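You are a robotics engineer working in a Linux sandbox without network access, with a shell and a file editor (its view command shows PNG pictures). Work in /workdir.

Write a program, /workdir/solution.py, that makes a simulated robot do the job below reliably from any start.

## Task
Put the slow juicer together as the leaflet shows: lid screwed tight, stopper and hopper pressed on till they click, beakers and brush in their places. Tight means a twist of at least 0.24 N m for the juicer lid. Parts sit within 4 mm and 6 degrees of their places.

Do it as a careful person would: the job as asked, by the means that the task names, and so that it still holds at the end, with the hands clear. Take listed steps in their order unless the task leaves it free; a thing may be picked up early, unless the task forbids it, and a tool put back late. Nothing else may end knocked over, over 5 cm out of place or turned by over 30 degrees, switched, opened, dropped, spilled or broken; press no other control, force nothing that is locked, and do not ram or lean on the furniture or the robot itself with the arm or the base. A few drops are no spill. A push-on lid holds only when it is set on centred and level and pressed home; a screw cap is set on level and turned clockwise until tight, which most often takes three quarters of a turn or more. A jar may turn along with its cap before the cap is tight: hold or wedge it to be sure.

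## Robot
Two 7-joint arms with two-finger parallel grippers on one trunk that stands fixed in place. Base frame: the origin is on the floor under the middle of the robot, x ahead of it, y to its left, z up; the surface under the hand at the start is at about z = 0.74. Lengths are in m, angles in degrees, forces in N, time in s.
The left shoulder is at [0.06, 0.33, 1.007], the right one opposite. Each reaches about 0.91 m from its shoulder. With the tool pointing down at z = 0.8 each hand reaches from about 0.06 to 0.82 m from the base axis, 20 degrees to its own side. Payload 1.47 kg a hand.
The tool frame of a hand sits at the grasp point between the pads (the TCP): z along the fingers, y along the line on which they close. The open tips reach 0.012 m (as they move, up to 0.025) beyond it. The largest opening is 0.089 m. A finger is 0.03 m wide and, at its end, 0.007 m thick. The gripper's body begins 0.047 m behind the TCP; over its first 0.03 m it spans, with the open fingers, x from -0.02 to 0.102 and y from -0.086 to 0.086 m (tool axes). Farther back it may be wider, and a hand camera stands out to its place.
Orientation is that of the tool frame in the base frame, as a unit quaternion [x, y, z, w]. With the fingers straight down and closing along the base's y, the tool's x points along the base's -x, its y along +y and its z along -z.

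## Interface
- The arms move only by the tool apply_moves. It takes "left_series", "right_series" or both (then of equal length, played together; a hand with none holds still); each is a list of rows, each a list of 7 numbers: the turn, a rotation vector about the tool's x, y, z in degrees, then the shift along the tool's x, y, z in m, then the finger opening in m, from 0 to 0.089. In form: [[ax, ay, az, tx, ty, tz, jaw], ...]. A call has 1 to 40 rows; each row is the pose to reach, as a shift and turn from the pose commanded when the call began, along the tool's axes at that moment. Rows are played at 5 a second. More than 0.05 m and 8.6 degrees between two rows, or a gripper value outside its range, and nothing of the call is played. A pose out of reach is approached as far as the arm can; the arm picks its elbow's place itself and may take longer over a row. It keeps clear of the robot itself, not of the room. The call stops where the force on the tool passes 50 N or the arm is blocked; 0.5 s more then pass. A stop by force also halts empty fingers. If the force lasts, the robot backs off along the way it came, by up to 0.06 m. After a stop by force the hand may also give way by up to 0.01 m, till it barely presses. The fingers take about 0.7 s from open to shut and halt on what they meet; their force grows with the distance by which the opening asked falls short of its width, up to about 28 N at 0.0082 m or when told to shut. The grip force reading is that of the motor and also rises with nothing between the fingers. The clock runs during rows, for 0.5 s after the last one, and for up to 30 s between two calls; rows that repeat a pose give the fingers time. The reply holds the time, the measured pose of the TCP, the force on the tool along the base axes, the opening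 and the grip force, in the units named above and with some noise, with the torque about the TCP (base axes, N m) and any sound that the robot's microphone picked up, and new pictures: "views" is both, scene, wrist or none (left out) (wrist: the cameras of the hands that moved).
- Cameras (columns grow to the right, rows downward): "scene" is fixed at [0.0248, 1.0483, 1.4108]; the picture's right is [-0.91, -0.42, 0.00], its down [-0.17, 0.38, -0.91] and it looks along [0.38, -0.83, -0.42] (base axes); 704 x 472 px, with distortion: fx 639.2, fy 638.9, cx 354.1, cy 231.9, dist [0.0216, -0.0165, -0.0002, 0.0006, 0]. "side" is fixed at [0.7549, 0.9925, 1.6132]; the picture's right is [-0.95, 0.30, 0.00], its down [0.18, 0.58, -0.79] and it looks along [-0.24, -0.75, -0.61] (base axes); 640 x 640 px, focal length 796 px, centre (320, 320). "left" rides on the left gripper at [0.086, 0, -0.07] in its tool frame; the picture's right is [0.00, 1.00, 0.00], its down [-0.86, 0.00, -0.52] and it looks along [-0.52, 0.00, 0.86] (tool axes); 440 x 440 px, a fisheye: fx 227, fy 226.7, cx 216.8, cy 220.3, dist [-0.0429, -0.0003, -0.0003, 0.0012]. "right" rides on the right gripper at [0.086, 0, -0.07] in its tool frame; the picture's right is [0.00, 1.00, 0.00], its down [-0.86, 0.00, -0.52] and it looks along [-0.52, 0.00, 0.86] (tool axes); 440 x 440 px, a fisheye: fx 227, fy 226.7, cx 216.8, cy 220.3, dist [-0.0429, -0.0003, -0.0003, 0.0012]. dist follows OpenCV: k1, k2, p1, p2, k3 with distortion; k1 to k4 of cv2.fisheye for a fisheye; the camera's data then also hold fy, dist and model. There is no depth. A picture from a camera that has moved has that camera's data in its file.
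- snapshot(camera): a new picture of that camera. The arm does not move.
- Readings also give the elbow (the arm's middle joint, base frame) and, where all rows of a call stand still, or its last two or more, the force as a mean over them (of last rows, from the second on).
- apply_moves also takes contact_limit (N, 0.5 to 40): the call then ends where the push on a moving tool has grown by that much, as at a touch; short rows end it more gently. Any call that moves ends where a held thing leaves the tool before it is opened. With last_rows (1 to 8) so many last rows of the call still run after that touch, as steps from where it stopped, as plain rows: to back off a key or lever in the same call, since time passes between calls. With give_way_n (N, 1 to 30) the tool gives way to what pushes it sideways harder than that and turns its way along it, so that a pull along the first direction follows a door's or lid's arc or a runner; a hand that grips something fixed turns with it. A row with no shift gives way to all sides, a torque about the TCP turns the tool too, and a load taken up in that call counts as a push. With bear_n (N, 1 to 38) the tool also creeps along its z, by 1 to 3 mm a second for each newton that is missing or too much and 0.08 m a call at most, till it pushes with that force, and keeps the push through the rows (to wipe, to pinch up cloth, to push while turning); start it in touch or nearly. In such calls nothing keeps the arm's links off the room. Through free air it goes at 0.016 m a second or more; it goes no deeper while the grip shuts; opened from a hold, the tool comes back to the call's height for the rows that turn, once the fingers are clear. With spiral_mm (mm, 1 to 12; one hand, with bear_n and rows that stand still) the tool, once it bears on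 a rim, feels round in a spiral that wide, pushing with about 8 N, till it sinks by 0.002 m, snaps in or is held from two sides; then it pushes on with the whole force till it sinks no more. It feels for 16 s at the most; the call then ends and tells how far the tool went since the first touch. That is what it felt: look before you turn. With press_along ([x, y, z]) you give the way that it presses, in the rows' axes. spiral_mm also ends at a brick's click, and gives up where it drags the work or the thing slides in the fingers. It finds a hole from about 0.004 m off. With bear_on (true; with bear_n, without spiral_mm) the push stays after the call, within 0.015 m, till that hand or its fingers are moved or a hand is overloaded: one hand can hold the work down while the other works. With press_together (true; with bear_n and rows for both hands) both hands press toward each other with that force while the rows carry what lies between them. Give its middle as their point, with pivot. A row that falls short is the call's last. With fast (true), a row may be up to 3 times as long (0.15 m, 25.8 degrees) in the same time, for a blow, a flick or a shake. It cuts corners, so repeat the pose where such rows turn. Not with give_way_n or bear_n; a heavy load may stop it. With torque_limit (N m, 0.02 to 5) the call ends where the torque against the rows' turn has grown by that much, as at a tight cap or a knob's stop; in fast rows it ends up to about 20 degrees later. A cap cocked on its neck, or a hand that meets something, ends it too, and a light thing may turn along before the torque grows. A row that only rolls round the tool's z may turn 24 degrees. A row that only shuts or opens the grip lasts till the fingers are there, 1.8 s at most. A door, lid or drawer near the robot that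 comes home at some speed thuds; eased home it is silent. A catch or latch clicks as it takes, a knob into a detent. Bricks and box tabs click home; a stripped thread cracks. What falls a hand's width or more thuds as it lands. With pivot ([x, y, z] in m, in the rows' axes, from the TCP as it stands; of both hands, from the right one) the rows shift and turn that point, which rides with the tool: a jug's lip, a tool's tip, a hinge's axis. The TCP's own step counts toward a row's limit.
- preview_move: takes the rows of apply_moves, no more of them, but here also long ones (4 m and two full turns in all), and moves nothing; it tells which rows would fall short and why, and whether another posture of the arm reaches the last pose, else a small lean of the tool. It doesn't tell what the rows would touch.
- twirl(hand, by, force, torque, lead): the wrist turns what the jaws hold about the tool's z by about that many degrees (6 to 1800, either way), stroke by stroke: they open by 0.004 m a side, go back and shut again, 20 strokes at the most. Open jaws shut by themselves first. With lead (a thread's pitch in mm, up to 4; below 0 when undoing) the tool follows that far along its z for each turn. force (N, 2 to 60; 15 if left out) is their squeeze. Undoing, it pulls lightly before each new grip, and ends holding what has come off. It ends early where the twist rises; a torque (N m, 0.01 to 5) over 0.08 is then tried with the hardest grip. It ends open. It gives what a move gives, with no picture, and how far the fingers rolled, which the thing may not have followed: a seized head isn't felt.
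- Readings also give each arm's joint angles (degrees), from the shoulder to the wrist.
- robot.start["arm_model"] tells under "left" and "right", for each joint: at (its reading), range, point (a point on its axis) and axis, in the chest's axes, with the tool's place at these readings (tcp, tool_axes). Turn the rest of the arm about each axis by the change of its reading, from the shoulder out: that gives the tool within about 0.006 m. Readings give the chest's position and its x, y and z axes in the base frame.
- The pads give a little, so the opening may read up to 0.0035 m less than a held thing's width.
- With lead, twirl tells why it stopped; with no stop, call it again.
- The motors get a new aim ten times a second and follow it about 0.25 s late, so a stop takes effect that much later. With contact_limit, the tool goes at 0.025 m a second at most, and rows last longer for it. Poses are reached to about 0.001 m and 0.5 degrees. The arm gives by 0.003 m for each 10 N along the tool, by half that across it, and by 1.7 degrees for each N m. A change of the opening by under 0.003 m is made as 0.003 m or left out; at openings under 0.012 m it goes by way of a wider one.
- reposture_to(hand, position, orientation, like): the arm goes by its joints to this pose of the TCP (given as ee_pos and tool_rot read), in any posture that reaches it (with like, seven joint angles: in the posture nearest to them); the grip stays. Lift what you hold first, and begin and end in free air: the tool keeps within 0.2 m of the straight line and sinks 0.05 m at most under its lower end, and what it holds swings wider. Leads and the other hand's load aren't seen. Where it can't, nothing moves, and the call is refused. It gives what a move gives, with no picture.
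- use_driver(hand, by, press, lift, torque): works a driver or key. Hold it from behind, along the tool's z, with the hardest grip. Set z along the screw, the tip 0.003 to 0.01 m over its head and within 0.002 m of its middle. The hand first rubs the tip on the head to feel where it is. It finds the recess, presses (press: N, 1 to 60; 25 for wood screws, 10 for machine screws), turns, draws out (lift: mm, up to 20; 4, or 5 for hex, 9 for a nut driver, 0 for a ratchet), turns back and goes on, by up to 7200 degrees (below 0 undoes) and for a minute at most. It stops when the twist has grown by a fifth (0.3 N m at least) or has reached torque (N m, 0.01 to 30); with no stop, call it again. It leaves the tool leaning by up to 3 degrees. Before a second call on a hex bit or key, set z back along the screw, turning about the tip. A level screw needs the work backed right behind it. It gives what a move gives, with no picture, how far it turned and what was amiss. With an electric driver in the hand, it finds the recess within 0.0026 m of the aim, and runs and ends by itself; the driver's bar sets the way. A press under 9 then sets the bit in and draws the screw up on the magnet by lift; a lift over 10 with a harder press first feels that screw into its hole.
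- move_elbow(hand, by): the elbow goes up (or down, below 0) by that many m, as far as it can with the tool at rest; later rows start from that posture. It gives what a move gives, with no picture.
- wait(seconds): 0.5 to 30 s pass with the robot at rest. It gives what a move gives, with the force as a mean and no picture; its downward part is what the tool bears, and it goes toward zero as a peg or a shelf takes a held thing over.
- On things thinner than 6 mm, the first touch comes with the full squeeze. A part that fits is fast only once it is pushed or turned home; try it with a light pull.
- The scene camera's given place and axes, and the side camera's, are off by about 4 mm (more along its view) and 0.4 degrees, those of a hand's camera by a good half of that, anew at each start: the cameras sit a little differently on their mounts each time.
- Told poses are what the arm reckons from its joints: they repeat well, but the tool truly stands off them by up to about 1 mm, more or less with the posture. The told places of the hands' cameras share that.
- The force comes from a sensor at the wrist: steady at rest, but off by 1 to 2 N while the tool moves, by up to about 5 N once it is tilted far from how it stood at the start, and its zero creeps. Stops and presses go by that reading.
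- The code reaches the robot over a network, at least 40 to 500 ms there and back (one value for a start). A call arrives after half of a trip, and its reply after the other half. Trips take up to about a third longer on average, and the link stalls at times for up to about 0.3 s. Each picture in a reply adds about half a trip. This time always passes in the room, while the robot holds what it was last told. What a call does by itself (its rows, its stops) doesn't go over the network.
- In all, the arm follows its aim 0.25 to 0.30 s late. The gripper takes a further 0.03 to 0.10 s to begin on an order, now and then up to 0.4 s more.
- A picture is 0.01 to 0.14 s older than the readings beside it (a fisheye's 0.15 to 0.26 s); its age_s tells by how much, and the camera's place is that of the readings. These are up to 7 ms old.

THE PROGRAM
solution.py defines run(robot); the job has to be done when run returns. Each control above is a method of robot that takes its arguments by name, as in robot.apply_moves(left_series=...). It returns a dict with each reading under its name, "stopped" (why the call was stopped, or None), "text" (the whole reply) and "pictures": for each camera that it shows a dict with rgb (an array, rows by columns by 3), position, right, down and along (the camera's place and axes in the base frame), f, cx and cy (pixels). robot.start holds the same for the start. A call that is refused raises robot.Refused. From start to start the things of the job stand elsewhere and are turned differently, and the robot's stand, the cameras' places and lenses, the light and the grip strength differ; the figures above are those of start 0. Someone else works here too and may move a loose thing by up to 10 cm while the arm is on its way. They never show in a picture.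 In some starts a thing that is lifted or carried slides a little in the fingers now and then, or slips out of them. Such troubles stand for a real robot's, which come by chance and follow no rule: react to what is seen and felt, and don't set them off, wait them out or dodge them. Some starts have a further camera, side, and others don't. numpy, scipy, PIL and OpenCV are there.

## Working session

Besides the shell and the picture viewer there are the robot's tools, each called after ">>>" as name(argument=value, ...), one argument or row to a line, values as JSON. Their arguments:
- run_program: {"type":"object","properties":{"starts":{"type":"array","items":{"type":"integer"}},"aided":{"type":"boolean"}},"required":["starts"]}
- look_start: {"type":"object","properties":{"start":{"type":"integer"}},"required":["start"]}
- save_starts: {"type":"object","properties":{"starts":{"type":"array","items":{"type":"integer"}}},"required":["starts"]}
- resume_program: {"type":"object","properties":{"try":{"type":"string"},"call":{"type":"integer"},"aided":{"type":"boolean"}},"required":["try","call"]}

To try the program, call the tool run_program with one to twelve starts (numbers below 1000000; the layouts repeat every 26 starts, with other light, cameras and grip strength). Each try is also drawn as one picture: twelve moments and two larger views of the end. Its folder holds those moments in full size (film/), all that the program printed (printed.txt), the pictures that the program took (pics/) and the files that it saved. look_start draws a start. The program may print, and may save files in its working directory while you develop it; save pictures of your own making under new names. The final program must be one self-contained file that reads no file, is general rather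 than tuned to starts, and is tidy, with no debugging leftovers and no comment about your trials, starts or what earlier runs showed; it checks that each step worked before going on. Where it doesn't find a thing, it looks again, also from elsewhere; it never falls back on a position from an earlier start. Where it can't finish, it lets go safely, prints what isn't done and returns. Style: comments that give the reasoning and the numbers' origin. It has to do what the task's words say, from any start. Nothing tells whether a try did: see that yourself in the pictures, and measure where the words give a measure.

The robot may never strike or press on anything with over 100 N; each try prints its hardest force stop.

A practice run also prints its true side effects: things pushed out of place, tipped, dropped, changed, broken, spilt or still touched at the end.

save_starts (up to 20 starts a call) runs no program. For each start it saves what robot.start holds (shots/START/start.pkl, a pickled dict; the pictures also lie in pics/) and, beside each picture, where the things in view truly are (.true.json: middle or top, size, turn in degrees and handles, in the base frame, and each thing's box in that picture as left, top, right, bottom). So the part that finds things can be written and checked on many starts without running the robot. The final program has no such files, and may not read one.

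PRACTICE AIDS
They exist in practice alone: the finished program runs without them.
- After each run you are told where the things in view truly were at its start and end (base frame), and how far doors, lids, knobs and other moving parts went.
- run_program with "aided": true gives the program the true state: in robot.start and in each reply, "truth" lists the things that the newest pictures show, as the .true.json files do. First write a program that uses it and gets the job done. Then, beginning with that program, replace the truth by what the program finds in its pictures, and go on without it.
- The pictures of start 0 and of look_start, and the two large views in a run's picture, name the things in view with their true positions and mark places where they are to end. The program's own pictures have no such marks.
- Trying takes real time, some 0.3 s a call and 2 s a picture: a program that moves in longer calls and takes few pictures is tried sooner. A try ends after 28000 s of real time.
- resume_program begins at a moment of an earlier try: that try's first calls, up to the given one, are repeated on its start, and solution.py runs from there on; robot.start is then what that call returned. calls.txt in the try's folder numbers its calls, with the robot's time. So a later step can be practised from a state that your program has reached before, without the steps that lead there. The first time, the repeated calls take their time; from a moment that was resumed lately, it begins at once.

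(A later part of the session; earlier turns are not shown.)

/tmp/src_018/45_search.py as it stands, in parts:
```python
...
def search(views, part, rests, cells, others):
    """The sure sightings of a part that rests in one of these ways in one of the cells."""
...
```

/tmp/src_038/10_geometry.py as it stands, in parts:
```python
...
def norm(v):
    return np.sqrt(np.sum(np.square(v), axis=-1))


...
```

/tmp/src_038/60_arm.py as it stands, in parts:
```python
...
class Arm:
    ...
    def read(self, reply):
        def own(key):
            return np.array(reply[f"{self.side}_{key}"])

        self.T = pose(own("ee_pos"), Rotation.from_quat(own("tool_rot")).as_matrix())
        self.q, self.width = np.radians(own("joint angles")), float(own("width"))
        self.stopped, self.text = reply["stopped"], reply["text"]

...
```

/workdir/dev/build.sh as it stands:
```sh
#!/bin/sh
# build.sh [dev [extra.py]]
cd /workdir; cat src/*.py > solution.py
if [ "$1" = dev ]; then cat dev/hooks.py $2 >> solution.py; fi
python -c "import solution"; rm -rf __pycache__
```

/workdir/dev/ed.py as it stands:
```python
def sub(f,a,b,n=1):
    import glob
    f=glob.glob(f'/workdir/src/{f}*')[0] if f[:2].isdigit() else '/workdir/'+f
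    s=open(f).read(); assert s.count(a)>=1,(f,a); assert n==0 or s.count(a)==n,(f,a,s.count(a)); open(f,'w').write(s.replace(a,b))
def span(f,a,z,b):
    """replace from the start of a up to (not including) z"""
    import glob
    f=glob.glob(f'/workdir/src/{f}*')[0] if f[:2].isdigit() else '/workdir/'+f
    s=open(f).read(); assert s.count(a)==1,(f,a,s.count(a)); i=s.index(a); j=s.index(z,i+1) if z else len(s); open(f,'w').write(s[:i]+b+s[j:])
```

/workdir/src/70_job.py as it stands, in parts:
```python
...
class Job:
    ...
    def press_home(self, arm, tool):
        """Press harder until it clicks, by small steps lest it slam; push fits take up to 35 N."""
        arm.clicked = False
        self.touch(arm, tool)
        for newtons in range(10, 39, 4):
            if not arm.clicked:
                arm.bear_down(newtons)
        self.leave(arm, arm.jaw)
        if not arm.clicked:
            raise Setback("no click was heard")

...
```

```bash
cd /workdir; dev/build.sh; python dev/ev2.py 039; cat > dev/forces.py <<'EOF'
import sys,re,glob,numpy as np
for d in sorted(glob.glob(f'/workdir/runs/{sys.argv[1]}_start*/printed.txt')):
    for l in open(d):
        if (m:=re.search(r'F=(\[[^]]*\])',l)) and (np.linalg.norm(eval(m[1]))>float(sys.argv[2]) or re.search('passed 50|50 N',l)): print(d.split('/')[-2],re.sub(r' q=\[[^]]*\]','',l.strip())[:250])
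EOF
python dev/forces.py '03[1-9]' 33
```

```text
== 039_start191 spiral#224 !!['heard: snap', 'stops so far: 1, the hardest at 50 N', 'stopped in row 3 (left #268 The juicer is put together.
== 039_start197 The juicer is put together.
031_start102 #261 t=544.9 apply r p=[ 610.9  -46.9 1020. ] F=[-8.8, -3.5, 37.5] M=[-0.29, 0.54, -0.03] w=28.8 {'right_series': 5, 'bear_n': 38} ['heard: snap']
039_start191 #268 t=534.2 apply l p=[ 623.9   -6.8 1023.7] F=[-0.9, 1.8, 2.6] M=[-0.04, 0.04, -0.02] w=30.4 {'left_series': 5, 'bear_n': 29} ['heard: snap', 'stops so far: 1, the hardest at 50 N', 'stopped in row 3 (left hand): the force on the tool passed its li
039_start191 #269 t=535.7 apply l p=[ 614.5   -6.  1066.9] F=[-0.2, 0.2, 0.2] M=[0.0, -0.04, 0.0] w=29.7 {'left_series': 4} ['stops so far: 1, the hardest at 50 N']
039_start191 #270 t=536.8 wait l p=[ 614.6   -6.  1066.7] F=[-0.1, 0.2, 0.2] M=[-0.01, -0.01, 0.0] w=29.7 {} ['stops so far: 1, the hardest at 50 N']
039_start191 #272 t=539.8 apply l p=[ 614.6   -6.  1066.7] F=[-0.1, 0.2, 0.2] M=[-0.02, -0.02, 0.0] w=47.6 {'left_series': 1} ['stops so far: 1, the hardest at 50 N']
039_start191 #273 t=540.8 repos l p=[ 580.2   13.3 1116.9] F=[-0.3, 0.2, 0.5] M=[-0.01, -0.04, -0.01] w=47.6 {} ['stops so far: 1, the hardest at 50 N']
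039_start191 #274 t=542.9 repos l p=[ 397.6 -220.   881.7] F=[-0.2, 0.0, 0.0] M=[0.02, -0.05, 0.02] w=47.6 {} ['stops so far: 1, the hardest at 50 N']
039_start191 #275 t=544.0 wait l p=[ 397.7 -220.1  882.2] F=[-0.2, -0.1, 0.3] M=[0.05, -0.04, 0.02] w=47.6 {} ['stops so far: 1, the hardest at 50 N']
039_start191 #277 t=546.9 apply l p=[ 383.3 -243.6  840.1] F=[-0.1, 0.0, 0.4] M=[0.05, -0.04, 0.01] w=47.6 {'left_series': 4, 'contact_limit': 6} ['stops so far: 1, the hardest at 50 N']
039_start191 #278 t=547.9 apply l p=[ 383.3 -243.4  840.1] F=[-0.2, 0.1, 0.4] M=[0.04, -0.03, 0.01] w=28.3 {'left_series': 1} ['stops so far: 1, the hardest at 50 N']
039_start191 #279 t=549.8 apply l p=[ 384.  -243.7  875.2] F=[-0.1, 0.1, -0.2] M=[0.02, -0.03, 0.01] w=28.3 {'left_series': 6} ['stops so far: 1, the hardest at 50 N']
039_start191 #280 t=557.4 apply l p=[ 620.7   -2.4 1136.4] F=[-0.3, 0.1, 0.1] M=[0.05, -0.05, 0.02] w=28.3 {'left_series': 33} ['stops so far: 1, the hardest at 50 N']
039_start191 #281 t=558.5 wait l p=[ 620.8   -2.4 1136.3] F=[-0.2, 0.0, 0.2] M=[0.06, -0.03, 0.01] w=28.3 {} ['stops so far: 1, the hardest at 50 N']
039_start191 #283 t=559.8 apply l p=[ 624.1   -4.4 1128.8] F=[-0.2, 0.3, 0.3] M=[0.04, -0.02, 0.02] w=28.3 {'left_series': 1} ['stops so far: 1, the hardest at 50 N']
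039_start191 #284 t=561.5 apply l p=[ 623.    -4.2 1100.9] F=[-0.1, 0.3, 0.0] M=[0.02, -0.02, 0.01] w=28.3 {'left_series': 2, 'contact_limit': 4} ['stops so far: 1, the hardest at 50 N']
039_start191 #285 t=567.9 apply l p=[ 623.8   -4.1 1050.6] F=[-0.3, 0.1, 1.2] M=[0.08, -0.02, 0.02] w=28.3 {'left_series': 28, 'contact_limit': 4} ['stops so far: 1, the hardest at 50 N', "stopped in row 28 (left hand): the force on the tool changed by as much as
039_start191 #286 t=568.9 apply l p=[ 623.8   -4.1 1050.5] F=[-0.3, 0.0, 0.6] M=[0.06, -0.04, 0.03] w=48.1 {'left_series': 1} ['stops so far: 1, the hardest at 50 N']
039_start191 #287 t=570.4 apply l p=[ 620.5   17.8 1089.2] F=[-0.2, 0.0, 0.2] M=[0.04, -0.04, 0.03] w=48.1 {'left_series': 4} ['stops so far: 1, the hardest at 50 N']
039_start191 #288 t=571.6 wait l p=[ 620.5   17.9 1089.4] F=[-0.2, 0.2, 0.3] M=[0.02, -0.04, 0.02] w=48.1 {} ['stops so far: 1, the hardest at 50 N']
039_start191 #290 t=573.6 apply l p=[ 620.5   17.9 1089.4] F=[-0.1, 0.3, 0.4] M=[0.01, -0.03, 0.02] w=36.1 {'left_series': 1} ['stops so far: 1, the hardest at 50 N']
039_start191 #291 t=578.3 repos l p=[ 454.9  -24.7 1083. ] F=[-0.1, 0.3, 0.7] M=[0.07, -0.03, 0.02] w=36.1 {} ['stops so far: 1, the hardest at 50 N']
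039_start191 #292 t=579.7 repos l p=[455.1 -24.9 882.1] F=[0.0, 0.3, -0.1] M=[0.01, -0.04, 0.03] w=36.1 {} ['stops so far: 1, the hardest at 50 N']
039_start191 #293 t=580.8 wait l p=[455.  -24.8 883. ] F=[-0.2, 0.2, 0.5] M=[0.05, -0.05, 0.04] w=36.1 {} ['stops so far: 1, the hardest at 50 N']
039_start191 #295 t=584.9 apply l p=[453.1 -26.9 802. ] F=[-0.1, 0.0, 0.6] M=[0.08, -0.03, 0.01] w=36.1 {'left_series': 5, 'contact_limit': 6} ['stops so far: 1, the hardest at 50 N']
039_start191 #296 t=586.1 wait l p=[453.2 -27.  802.2] F=[-0.2, 0.1, 0.5] M=[0.07, -0.04, 0.03] w=36.1 {} ['stops so far: 1, the hardest at 50 N']
039_start191 #298 t=589.0 apply l p=[447.3 -59.2 770.4] F=[-0.1, 0.1, 0.5] M=[0.07, -0.03, 0.01] w=36.1 {'left_series': 4, 'contact_limit': 6} ['stops so far: 1, the hardest at 50 N']
039_start191 #299 t=590.2 apply l p=[447.8 -58.5 770.6] F=[0.1, 0.1, 0.5] M=[0.06, -0.01, 0.0] w=16.1 {'left_series': 1} ['stops so far: 1, the hardest at 50 N']
039_start191 #300 t=592.1 apply l p=[447.7 -58.7 805.5] F=[-0.2, -0.1, 0.2] M=[0.07, -0.05, 0.03] w=16.1 {'left_series': 6} ['stops so far: 1, the hardest at 50 N']
039_start191 #301 t=597.5 apply l p=[549.1 -72.1 870. ] F=[-0.2, 0.7, 0.2] M=[-0.06, 0.0, -0.07] w=16.1 {'left_series': 23} ['stops so far: 1, the hardest at 50 N']
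039_start191 #302 t=598.6 wait l p=[549.1 -72.1 869.9] F=[-0.3, 0.6, 0.1] M=[-0.05, -0.01, -0.07] w=16.1 {} ['stops so far: 1, the hardest at 50 N']
039_start191 #304 t=600.1 apply l p=[547.6 -73.  861.2] F=[-0.2, 0.5, 0.2] M=[-0.04, 0.01, -0.04] w=16.1 {'left_series': 1} ['stops so far: 1, the hardest at 50 N']
039_start191 #305 t=600.9 apply l p=[547.5 -73.5 856.6] F=[-0.1, 0.6, 0.2] M=[-0.06, 0.02, -0.05] w=16.1 {'left_series': 1, 'contact_limit': 4} ['stops so far: 1, the hardest at 50 N']
039_start191 #306 t=605.9 apply l p=[548.1 -73.9 820. ] F=[0.3, 1.0, 1.1] M=[-0.05, -0.03, -0.05] w=16.1 {'left_series': 21, 'contact_limit': 4} ['stops so far: 1, the hardest at 50 N', "stopped in row 21 (left hand): the force on the tool changed by as much as w
039_start191 #307 t=607.0 apply l p=[547.7 -73.8 819.6] F=[-0.1, 0.6, 0.4] M=[-0.05, 0.01, -0.06] w=35.7 {'left_series': 1} ['stops so far: 1, the hardest at 50 N']
039_start191 #308 t=608.4 apply l p=[516.2 -77.3 852.5] F=[-0.1, 0.8, 0.2] M=[-0.06, -0.01, -0.07] w=35.7 {'left_series': 4} ['stops so far: 1, the hardest at 50 N']
039_start191 #309 t=609.5 wait l p=[516.3 -77.6 852.3] F=[-0.3, 0.8, 0.3] M=[-0.06, -0.02, -0.08] w=35.7 {} ['stops so far: 1, the hardest at 50 N']
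039_start191 #311 t=611.3 apply l p=[515.1 -77.5 883. ] F=[-0.2, 0.6, 0.4] M=[-0.06, 0.0, -0.05] w=35.7 {'left_series': 2} ['stops so far: 1, the hardest at 50 N']
039_start191 #312 t=612.8 repos l p=[ 486.   -49.9 1002.8] F=[-0.2, 0.4, 0.4] M=[-0.03, 0.0, -0.03] w=35.7 {} ['stops so far: 1, the hardest at 50 N']
039_start191 #313 t=614.4 repos l p=[482.6 107.6 876.2] F=[-0.2, 0.2, 0.4] M=[-0.04, -0.04, -0.01] w=35.7 {} ['stops so far: 1, the hardest at 50 N']
039_start191 #314 t=615.9 repos l p=[434.2 183.5 906.5] F=[-0.1, 0.2, 0.4] M=[-0.01, -0.04, 0.01] w=35.7 {} ['stops so far: 1, the hardest at 50 N']
039_start191 #315 t=618.1 repos l p=[ 300.2  330.3 1047. ] F=[-0.2, 0.2, 0.5] M=[-0.02, -0.05, 0.0] w=35.7 {} ['stops so far: 1, the hardest at 50 N']
039_start191 #316 t=619.1 apply r p=[ 300.1 -330.5 1047.1] F=[0.6, 0.5, -0.2] M=[-0.08, 0.09, 0.0] w=36.1 {'right_series': 1} ['stops so far: 1, the hardest at 50 N']
039_start191 #317 t=620.7 repos r p=[ 381.5 -147.3 1047.2] F=[0.5, 0.6, -0.3] M=[-0.09, 0.09, 0.0] w=36.1 {} ['stops so far: 1, the hardest at 50 N']
039_start191 #318 t=622.6 repos r p=[ 573.9 -114.8  903.1] F=[0.1, 0.3, -0.6] M=[0.0, 0.01, 0.01] w=36.1 {} ['stops so far: 1, the hardest at 50 N']
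039_start191 #319 t=625.3 apply r p=[571.1 -85.6 869.2] F=[0.4, 0.1, -0.6] M=[0.02, 0.03, 0.03] w=36.1 {'right_series': 4, 'contact_limit': 6} ['stops so far: 1, the hardest at 50 N']
039_start191 #320 t=626.3 apply r p=[571.2 -85.7 869.4] F=[0.2, 0.1, -0.5] M=[0.04, 0.03, 0.02] w=16.3 {'right_series': 1} ['stops so far: 1, the hardest at 50 N']
039_start191 #321 t=630.2 apply r p=[552.6 -71.9 869.2] F=[0.2, 0.0, 0.1] M=[0.0, 0.04, 0.01] w=16.1 {'right_series': 16, 'contact_limit': 8} ['stops so far: 1, the hardest at 50 N']
039_start191 #322 t=631.2 apply r p=[552.6 -71.9 869.2] F=[0.2, -0.1, 0.2] M=[-0.01, 0.02, 0.01] w=36.1 {'right_series': 1} ['stops so far: 1, the hardest at 50 N']
039_start191 #323 t=632.7 apply r p=[523.9 -75.7 902.8] F=[0.1, -0.3, -0.2] M=[0.01, 0.01, 0.03] w=36.1 {'right_series': 4} ['stops so far: 1, the hardest at 50 N']
039_start191 #324 t=633.8 wait r p=[524.4 -75.8 903.8] F=[0.4, 0.0, -0.1] M=[0.0, 0.03, 0.02] w=36.1 {} ['stops so far: 1, the hardest at 50 N']
039_start191 #326 t=636.6 repos r p=[ 450.1 -105.4  954. ] F=[0.2, 0.3, 0.1] M=[-0.03, 0.01, -0.01] w=36.1 {} ['stops so far: 1, the hardest at 50 N']
039_start191 #327 t=638.6 repos r p=[ 491.8   24.  1119.9] F=[-0.2, -0.4, -0.5] M=[0.07, -0.06, 0.0] w=36.1 {} ['stops so far: 1, the hardest at 50 N']
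039_start191 #328 t=640.5 repos r p=[ 382.1 -148.  1047.3] F=[0.6, 0.6, 0.0] M=[-0.1, 0.08, 0.02] w=36.1 {} ['stops so far: 1, the hardest at 50 N']
039_start191 #329 t=642.6 repos r p=[ 300.4 -328.9 1047.3] F=[0.5, 0.7, -0.3] M=[-0.12, 0.07, 0.0] w=36.1 {} ['stops so far: 1, the hardest at 50 N']
039_start191 #330 t=643.9 apply l p=[ 300.1  330.  1047.1] F=[-0.2, 0.2, 0.3] M=[-0.02, -0.05, 0.0] w=88.8 {'left_series': 1} ['stops so far: 1, the hardest at 50 N']
039_start191 #331 t=646.4 repos l p=[528.6 -70.9 990.2] F=[-0.1, 0.3, 0.3] M=[-0.04, -0.03, 0.0] w=88.8 {} ['stops so far: 1, the hardest at 50 N']
039_start191 #332 t=647.5 wait l p=[528.9 -70.4 989.9] F=[-0.2, 0.3, 0.2] M=[-0.04, -0.05, 0.0] w=88.8 {} ['stops so far: 1, the hardest at 50 N']
039_start191 #334 t=651.5 repos l p=[ 482.6   -3.9 1109.6] F=[-0.4, 0.3, -0.2] M=[-0.01, -0.06, 0.01] w=88.8 {} ['stops so far: 1, the hardest at 50 N']
039_start191 #335 t=655.9 repos l p=[ 578.     1.6 1075.4] F=[-0.1, 0.2, 0.1] M=[-0.03, -0.04, 0.01] w=88.8 {} ['stops so far: 1, the hardest at 50 N']
039_start191 #336 t=657.0 wait l p=[ 577.9    1.5 1075.3] F=[-0.3, 0.3, 0.2] M=[-0.04, -0.05, 0.0] w=88.8 {} ['stops so far: 1, the hardest at 50 N']
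039_start191 #338 t=665.0 repos l p=[ 618.8  151.2 1075.2] F=[-0.3, 0.2, 0.2] M=[-0.02, -0.07, 0.01] w=88.8 {} ['stops so far: 1, the hardest at 50 N']
039_start191 #339 t=666.1 wait l p=[ 618.8  151.1 1075.3] F=[-0.4, 0.3, 0.3] M=[-0.03, -0.08, 0.01] w=88.8 {} ['stops so far: 1, the hardest at 50 N']
039_start191 #341 t=671.3 repos l p=[ 300.   330.  1046.4] F=[-0.3, 0.3, 0.2] M=[-0.04, -0.06, 0.0] w=88.8 {} ['stops so far: 1, the hardest at 50 N']
039_start191 #342 t=673.3 apply r p=[ 299.8 -330.  1047.2] F=[0.7, 0.9, -0.2] M=[-0.14, 0.09, 0.0] w=88.8 {'right_series': 1} ['stops so far: 1, the hardest at 50 N']
039_start191 #343 t=674.7 repos r p=[ 381.8 -146.5 1046.6] F=[0.5, 0.8, -0.3] M=[-0.12, 0.06, 0.0] w=88.8 {} ['stops so far: 1, the hardest at 50 N']
039_start191 #344 t=677.3 repos r p=[ 618.3 -148.5 1075. ] F=[0.5, 0.8, -0.4] M=[-0.14, 0.05, 0.0] w=88.8 {} ['stops so far: 1, the hardest at 50 N']
039_start191 #345 t=678.4 wait r p=[ 618.2 -148.5 1075.1] F=[0.7, 0.7, -0.3] M=[-0.12, 0.08, 0.0] w=88.8 {} ['stops so far: 1, the hardest at 50 N']
039_start191 #347 t=684.9 repos r p=[ 462.4  114.8 1097.5] F=[0.3, 0.5, -0.5] M=[-0.09, 0.03, 0.01] w=88.8 {} ['stops so far: 1, the hardest at 50 N']
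039_start191 #348 t=686.1 repos r p=[489.5 143.8 978. ] F=[0.6, 0.9, -0.6] M=[-0.16, 0.06, 0.0] w=88.8 {} ['stops so far: 1, the hardest at 50 N']
039_start191 #349 t=687.2 wait r p=[489.3 143.9 977.6] F=[0.6, 0.6, -0.4] M=[-0.11, 0.07, 0.0] w=88.8 {} ['stops so far: 1, the hardest at 50 N']
039_start191 #351 t=691.2 repos r p=[ 332.2 -257.4 1047.1] F=[0.9, 0.6, -0.4] M=[-0.12, 0.12, 0.01] w=88.8 {} ['stops so far: 1, the hardest at 50 N']
039_start191 #352 t=692.3 repos r p=[ 300.1 -330.2 1046.8] F=[0.8, 0.6, -0.6] M=[-0.09, 0.1, -0.01] w=88.8 {} ['stops so far: 1, the hardest at 50 N']
039_start191 #353 t=694.9 repos l p=[694.7 199.3 977.6] F=[-0.3, 0.1, 0.4] M=[-0.01, -0.07, 0.02] w=88.8 {} ['stops so far: 1, the hardest at 50 N']
039_start191 #354 t=696.0 wait l p=[694.1 199.  977.3] F=[-0.1, 0.3, 0.2] M=[-0.03, -0.03, 0.01] w=88.8 {} ['stops so far: 1, the hardest at 50 N']
039_start191 #356 t=701.1 repos l p=[ 299.7  330.6 1046.9] F=[-0.2, 0.0, 0.3] M=[0.01, -0.06, 0.01] w=88.8 {} ['stops so far: 1, the hardest at 50 N']
```

```bash
cd /workdir; export OMP_NUM_THREADS=1; sed -i "s/'passed 50|50 N'/'passed its'/" dev/forces.py; python - <<'EOF'
exec(open('dev/ed.py').read())
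sub('70','''        """Press harder and harder until it clicks; push fits take up to about 35 N."""
''','''        """Press harder until it clicks, by small steps lest it slam; push fits take up to 35 N."""
''')
sub('70','for newtons in (12, 20, 29, 38):','for newtons in range(10, 39, 4):')
EOF
awk 'length>100' src/*.py; sed -i 's/RNG.integers(3, len(way) + 6)/RNG.integers(2, len(way) + 2)/' dev/drop.py; dev/build.sh dev dev/drop.py
```

```text
(no output)
```

>>> run_program(
  starts=[191,245,248,255],
  aided=true,
)

```text
start 191: the program ran to its end; ended at 1718 s after 790 calls; force stops 0; side effects: none; picture: runs/040_start191/film.png
truly, at the start (base frame, m): juicer base middle [0.625, -0.006, 0.815], turned -83.0 degrees; juice beaker middle [0.358, 0.064, 0.775], turned -120.0 degrees; pulp beaker middle [0.704, -0.244, 0.775], turned -23.0 degrees; foam sieve middle [0.404, 0.222, 0.753], turned 120.0 degrees; juicing bowl middle [0.627, 0.29, 0.771], turned 85.0 degrees; wiper frame middle [0.321, -0.098, 0.77], turned 127.0 degrees; strainer cone middle [0.393, -0.359, 0.775], turned -58.0 degrees; auger middle [0.823, -0.343, 0.782], turned 125.0 degrees; food pusher middle [0.384, -0.246, 0.788], turned -46.0 degrees; cleaning brush middle [0.445, -0.069, 0.748], turned -7.0 degrees; spout stopper middle [0.751, 0.106, 0.751], turned -112.0 degrees; juicer lid middle [0.57, -0.291, 0.787], turned -65.0 degrees; juicer hopper middle [0.778, 0.278, 0.761], turned -91.0 degrees; feeder flower middle [0.485, 0.415, 0.746], turned -44.0 degrees; bee guard middle [0.555, 0.415, 0.748], turned 90.0 degrees; bee guard middle [0.625, 0.415, 0.748], turned 90.0 degrees
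truly, at the end (base frame, m): juicer base middle [0.625, -0.006, 0.815], turned -83.0 degrees; juice beaker middle [0.613, 0.089, 0.787], turned 165.0 degrees; pulp beaker middle [0.635, -0.101, 0.787], turned -15.0 degrees; foam sieve middle [0.614, 0.089, 0.817], turned 113.0 degrees; juicing bowl middle [0.633, -0.003, 0.876], turned -83.0 degrees; wiper frame middle [0.623, -0.005, 0.888], turned -173.0 degrees; strainer cone middle [0.624, -0.006, 0.893], turned 153.0 degrees; auger middle [0.623, -0.006, 0.903], turned 134.0 degrees; food pusher middle [0.623, -0.006, 0.998], turned -65.0 degrees; cleaning brush middle [0.576, -0.068, 0.808], turned -85.0 degrees; spout stopper middle [0.614, 0.068, 0.878], turned 170.0 degrees; juicer lid middle [0.624, -0.006, 0.944], turned 132.0 degrees; juicer hopper middle [0.624, -0.006, 0.999], turned -9.0 degrees; feeder flower middle [0.485, 0.415, 0.746], turned -44.0 degrees; feeder flower middle [0.485, 0.485, 0.746], turned -67.0 degrees; bee guard middle [0.555, 0.415, 0.748], turned 90.0 degrees

start 245: the program ran to its end; ended at 3188 s after 1185 calls; force stops 0; side effects: sj wiper on the floor; picture: runs/040_start245/film.png
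truly, at the start (base frame, m): juicer base middle [0.576, -0.012, 0.815], turned -91.0 degrees; juice beaker middle [0.355, 0.077, 0.775], turned 124.0 degrees; pulp beaker middle [0.329, -0.124, 0.775], turned -164.0 degrees; foam sieve middle [0.429, 0.278, 0.753], turned -67.0 degrees; juicing bowl middle [0.654, 0.284, 0.771], turned -96.0 degrees; wiper frame middle [0.302, -0.326, 0.77], turned 5.0 degrees; strainer cone middle [0.59, -0.278, 0.775], turned -77.0 degrees; auger middle [0.712, -0.169, 0.782], turned -74.0 degrees; food pusher middle [0.733, -0.283, 0.788], turned -140.0 degrees; cleaning brush middle [0.431, -0.085, 0.748], turned 27.0 degrees; spout stopper middle [0.693, 0.13, 0.751], turned 177.0 degrees; juicer lid middle [0.652, -0.411, 0.787], turned 83.0 degrees; juicer hopper middle [0.726, 0.023, 0.761], turned 84.0 degrees; feeder flower middle [0.485, 0.415, 0.746], turned -44.0 degrees; bee guard middle [0.555, 0.415, 0.748], turned 90.0 degrees; bee guard middle [0.625, 0.415, 0.748], turned 90.0 degrees
truly, at the end (base frame, m): juicer base middle [0.576, -0.012, 0.815], turned -91.0 degrees; juice beaker middle [0.578, 0.084, 0.787], turned 139.0 degrees; pulp beaker middle [0.575, -0.109, 0.787], turned 118.0 degrees; foam sieve middle [0.577, 0.085, 0.817], turned -67.0 degrees; juicing bowl middle [0.587, -0.01, 0.876], turned -90.0 degrees; wiper frame middle [1.134, 2.584, 0.048], turned 28.0 degrees; strainer cone middle [0.602, -0.494, 0.773], turned -180.0 degrees; auger middle [0.577, -0.013, 0.9], turned -63.0 degrees; food pusher middle [0.578, -0.011, 0.998], turned -138.0 degrees; cleaning brush middle [0.515, -0.07, 0.808], turned 177.0 degrees; spout stopper middle [0.577, 0.062, 0.878], turned 177.0 degrees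; juicer lid middle [0.577, -0.012, 0.944], turned -89.0 degrees; juicer hopper middle [0.577, -0.012, 0.999], turned 85.0 degrees; feeder flower middle [0.485, 0.415, 0.746], turned -44.0 degrees; feeder flower middle [0.485, 0.485, 0.746], turned -67.0 degrees; bee guard middle [0.555, 0.415, 0.748], turned 90.0 degrees

start 248: the program ran to its end; ended at 1523 s after 715 calls; force stops 1, the hardest at 50 N; side effects: none; picture: runs/040_start248/film.png
truly, at the start (base frame, m): juicer base middle [0.576, -0.127, 0.815], turned -89.0 degrees; juice beaker middle [0.754, -0.065, 0.775], turned -137.0 degrees; pulp beaker middle [0.421, -0.441, 0.775], turned 164.0 degrees; foam sieve middle [0.335, 0.077, 0.753], turned 117.0 degrees; juicing bowl middle [0.596, 0.16, 0.771], turned 89.0 degrees; wiper frame middle [0.333, -0.323, 0.77], turned -102.0 degrees; strainer cone middle [0.712, -0.336, 0.775], turned -73.0 degrees; auger middle [0.767, -0.233, 0.782], turned 177.0 degrees; food pusher middle [0.505, -0.353, 0.788], turned -96.0 degrees; cleaning brush middle [0.446, -0.186, 0.748], turned 10.0 degrees; spout stopper middle [0.429, -0.068, 0.751], turned -173.0 degrees; juicer lid middle [0.755, -0.466, 0.787], turned -1.0 degrees; juicer hopper middle [0.75, 0.107, 0.761], turned 102.0 degrees; feeder flower middle [0.485, 0.315, 0.746], turned -44.0 degrees; bee guard middle [0.555, 0.315, 0.748], turned 90.0 degrees; feeder flower middle [0.485, 0.385, 0.746], turned -67.0 degrees
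truly, at the end (base frame, m): juicer base middle [0.576, -0.127, 0.815], turned -89.0 degrees; juice beaker middle [0.575, -0.029, 0.787], turned 153.0 degrees; pulp beaker middle [0.579, -0.223, 0.787], turned 176.0 degrees; foam sieve middle [0.575, -0.029, 0.817], turned 124.0 degrees; juicing bowl middle [0.586, -0.127, 0.876], turned -88.0 degrees; wiper frame middle [0.575, -0.128, 0.888], turned -175.0 degrees; strainer cone middle [0.576, -0.128, 0.893], turned -69.0 degrees; auger middle [0.575, -0.128, 0.903], turned 173.0 degrees; food pusher middle [0.577, -0.128, 0.998], turned -92.0 degrees; cleaning brush middle [0.521, -0.184, 0.808], turned -92.0 degrees; spout stopper middle [0.574, -0.054, 0.878], turned -156.0 degrees; juicer lid middle [0.576, -0.128, 0.944], turned -174.0 degrees; juicer hopper middle [0.576, -0.128, 0.999], turned -84.0 degrees; feeder flower middle [0.485, 0.315, 0.746], turned -44.0 degrees; feeder flower middle [0.485, 0.385, 0.746], turned -67.0 degrees; feeder flower middle [0.485, 0.455, 0.746], turned -90.0 degrees

start 255: the program ran to its end; ended at 1816 s after 736 calls; force stops 0; side effects: none; picture: runs/040_start255/film.png
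truly, at the start (base frame, m): juicer base middle [0.587, -0.025, 0.815], turned -93.0 degrees; juice beaker middle [0.753, -0.037, 0.775], turned 28.0 degrees; pulp beaker middle [0.447, -0.222, 0.775], turned 60.0 degrees; foam sieve middle [0.332, 0.01, 0.753], turned 136.0 degrees; juicing bowl middle [0.504, 0.246, 0.771], turned 171.0 degrees; wiper frame middle [0.388, -0.382, 0.77], turned 71.0 degrees; strainer cone middle [0.567, -0.249, 0.775], turned -105.0 degrees; auger middle [0.729, -0.17, 0.782], turned 98.0 degrees; food pusher middle [0.743, -0.402, 0.788], turned 135.0 degrees; cleaning brush middle [0.468, -0.055, 0.748], turned 6.0 degrees; spout stopper middle [0.756, 0.151, 0.751], turned -126.0 degrees; juicer lid middle [0.624, -0.381, 0.787], turned 94.0 degrees; juicer hopper middle [0.703, 0.245, 0.761], turned 31.0 degrees; feeder flower middle [0.485, 0.415, 0.746], turned -44.0 degrees
truly, at the end (base frame, m): juicer base middle [0.587, -0.025, 0.815], turned -93.0 degrees; juice beaker middle [0.592, 0.073, 0.787], turned -79.0 degrees; pulp beaker middle [0.582, -0.12, 0.787], turned 63.0 degrees; foam sieve middle [0.593, 0.072, 0.817], turned 138.0 degrees; juicing bowl middle [0.598, -0.024, 0.876], turned -92.0 degrees; wiper frame middle [0.587, -0.025, 0.888], turned 88.0 degrees; strainer cone middle [0.587, -0.025, 0.893], turned -105.0 degrees; auger middle [0.587, -0.024, 0.903], turned 96.0 degrees; food pusher middle [0.274, -0.467, 0.762], turned -88.0 degrees; cleaning brush middle [0.527, -0.081, 0.808], turned -142.0 degrees; spout stopper middle [0.59, 0.049, 0.878], turned -156.0 degrees; juicer lid middle [0.588, -0.025, 0.945], turned -83.0 degrees; juicer hopper middle [0.588, -0.025, 0.999], turned 27.0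 degrees; feeder flower middle [0.485, 0.415, 0.746], turned -44.0 degrees; feeder flower middle [0.485, 0.485, 0.746], turned -67.0 degrees; bee guard middle [0.555, 0.415, 0.748], turned 90.0 degrees
```

```bash
cd /workdir; dev/build.sh; python dev/ev2.py 040; python dev/forces.py 040 33 | head
```

```text
== 040_start191 
  DROP#35 juice h36 (455,73) found juice(470,76,775)t0/0 e1 
  DROP#112 sieve h37 (503,159) found sieve(500,157,754)t0/0 e2 #168[bowl slipped] found bowl(608,266,771)t0/0 e2 
  DROP#228 stopper h168 (627,70) found stopper(773,5,750)t85/85 e2 RAKE#248:4 #255[stopper had to be drawn clear] found stopper(747,143,750)t85/85 e2 lg1p45 spiral#294 
  DROP#347 cone h133 (395,-290) found cone(358,-349,774)t76/76 e0 found pusher(361,-181,761)t83/83 e1 rg1p90>t76 found cone(421,188,774)t76/76 e1 spiral#489 
  DROP#515 hopper h289 (645,34) found hopper(724,152,772)t65/66 e2 spiral#558 
  DROP#612 brush h60 (572,-69) vain#638 e3 #709[brush is nowhere to be seen] found brush(443,-38,748)t90/90 e2 The juicer is put together.
== 040_start245 
  DROP#35 juice h37 (408,79) found juice(404,80,775)t0/0 e0 #68[juice slipped] found juice(442,75,775)t0/0 e1 
  DROP#120 pulp h37 (352,-121) found pulp(360,-112,775)t0/0 e0 #177[sieve slipped] found sieve(513,183,754)t0/0 e1 
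  DROP#294 frame h193 (500,-101) vain#387 e2096 #387[wiper is nowhere to be seen] #467[wiper is nowhere to be seen] #549[wiper is nowhere to be seen] #625[wiper is nowhere to be seen] #699[wiper is nowhere to be seen] #785[wiper is nowhere to be seen] #863[wiper is nowhere to be seen] GIVEN UP wiper frame [[1.134, 2.584, 0.048], 89] 
  DROP#873 cone h193 (581,-113) found cone(598,-490,773)t88/86 e0 RAKE#908:0 #908[no strainer] found cone(599,-489,774)t88/86 e1 RAKE#924:0 #924[no strainer] found cone(598,-489,774)t88/86 e1 RAKE#939:0 #939[no strainer] found cone(599,-489,774)t89/86 e1 RAKE#958:0 #958[no strainer] found cone(598,-489,774)t88/86 e1 RAKE#979:0 #979[no strainer] found cone(599,-489,774)t88/86 e1 RAKE#996:0 #996[no strainer] found cone(598,-489,774)t88/86 e1 RAKE#1011:0 #1011[no strainer] GIVEN UP strainer cone [[0.599, -0.49, 0.773], 86] found cone(599,-489,774)t89/86 e1 
  DROP#1052 lid h70 (616,-219) found lid(616,-220,788)t0/0 e1 Not done: turning the brush's bristles to the back
== 040_start248 
  DROP#52 pulp h37 (424,-427) found pulp(422,-435,775)t0/0 e2 
  DROP#106 sieve h111 (553,-19) found sieve(529,-61,776)t64/65 e0 RAKE#128:0 #128[no sieve] found sieve(528,-62,778)t64/65 e2 RAKE#147:2 !!['stops so far: 1, the hardest at 50 N', 'stopped in row 19 (left hand): the for#154 #155[sieve had to be drawn clear] vain#178 e120 found sieve(525,-26,777)t64/65 e1 RAKE#187:61 #193[sieve had to be drawn clear] found sieve(560,58,754)t0/0 e1 
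  DROP#303 frame h49 (414,-258) found frame(416,-276,770)t0/0 e2 #330[something has been moved] found brush(470,-182,748)t90/90 e3 
  DROP#375 cone h134 (648,-237) found cone(649,-237,788)t0/0 e2 
  DROP#419 auger h130 (688,-186) found auger(689,-187,782)t0/0 e3 #442[something has been moved] found brush(466,-183,744)t91/90 e7 spiral#503 
  DROP#529 hopper h37 (708,49) DROP failed #531[still held] #532[hopper slipped] found hopper(670,180,761)t0/0 e2 
  DROP#633 brush h136 (488,-177) found brush(430,-98,751)t88/90 e1 The juicer is put together.
== 040_start255 
  DROP#101 bowl h185 (562,-5) found bowl(432,62,801)t90/90 e0 joint REFUSED reposture_to it found no way there; nothing moved {'hand': 'le 
  DROP#163 stopper h158 (589,49) found stopper(589,49,878)t0/0 e1 
  DROP#216 frame h49 (424,-157) found frame(383,-118,770)t0/0 e0 
  DROP#305 lid h37 (617,-315) found lid(618,-314,788)t0/0 e1 spiral#342 
  DROP#369 hopper h37 (697,232) found hopper(695,232,761)t0/0 e1 
  DROP#436 pusher h313 (582,-71) found pusher(274,-469,761)t83/83 e2 RAKE#525:0 #525[no pusher] found pusher(274,-469,761)t83/83 e2 RAKE#546:0 #546[no pusher] found pusher(273,-469,761)t83/83 e2 RAKE#567:0 #567[no pusher] found pusher(274,-469,761)t83/83 e2 RAKE#589:0 #589[no pusher] found pusher(273,-468,761)t83/83 e1 RAKE#604:0 #604[no pusher] found pusher(274,-468,761)t83/83 e2 RAKE#625:0 #625[no pusher] found pusher(273,-468,761)t83/83 e2 RAKE#646:0 #646[no pusher] GIVEN UP food pusher [[0.274, -0.467, 0.762], 83] found pusher(273,-469,761)t83/83 e2 rg1p90>t90 
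  DROP#680 brush h37 (391,118) found brush(436,92,748)t90/90 e1 spiral#726 Not done: turning the brush's bristles to the back
040_start248 #154 t=353.6 apply l p=[515.9 -43.3 787.6] F=[-0.9, -0.8, 1.2] M=[-0.01, 0.04, 0.04] w=5.3 {'left_series': 40, 'contact_limit': 6} ['stops so far: 1, the hardest at 50 N', 'stopped in row 19 (left hand): the force on the tool passed its limit at 50 N
```

```bash
cd /workdir && ls && ls src dev && md5sum solution.py && wc -l solution.py && cat dev/build.sh
```

```text
dev
pics
runs
shots
solution.py
src
start0
v
dev:
at.py
b5.py
build.sh
c2.py
col.py
common.py
cov.py
crop.py
d1.py
drop.py
ed.py
ends.py
ends2.py
ends3.py
ev.sh
ev2.py
f1.py
fake.py
forces.py
g1.py
g2.py
g3.py
gal.py
gap.py
geo_fit.py
go.py
go1.py
go2.py
h1.py
hb.py
hb1.py
hooks.py
hull.py
kin0.py
lib0.py
lint.py
m1.py
m2.py
m3.py
mounts.py
moved.py
p1.py
p2.py
p3.py
pr.sh
raw.py
resume.py
s2.py
s3.py
sb.py
seg.sh
sfit.py
shapes_try.py
show.py
stat.py
sv.py
zoom.py

src:
10_geometry.py
20_body.py
30_parts.py
40_sight.py
45_search.py
50_world.py
60_arm.py
65_plans.py
68_scout.py
70_job.py
182b6686fe526559dddddc002529a48b  solution.py
2394 solution.py
#!/bin/sh
# build.sh [dev [extra.py]]
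cd /workdir; cat src/*.py > solution.py
if [ "$1" = dev ]; then cat dev/hooks.py $2 >> solution.py; fi
python -c "import solution"; rm -rf __pycache__
```

```bash
cd /workdir && cp solution.py /tmp/final_041.py && rm -rf /tmp/src_041 && cp -r src /tmp/src_041 && export OMP_NUM_THREADS=1 && python dev/lint.py | tail -20
```

```text
unused move step
unused detours tool
unused detours pulls
unused low_ways straight
unused low_ways across
unused tour side
unused tour x
unused tour y
unused tour yaw
unused look_at x
unused look_at y
unused look_at z
unused showing share
unused showing P
unused review views
unused review but
unused review good
unused glimpses host
unused turn_brush angle
2395 lines
```

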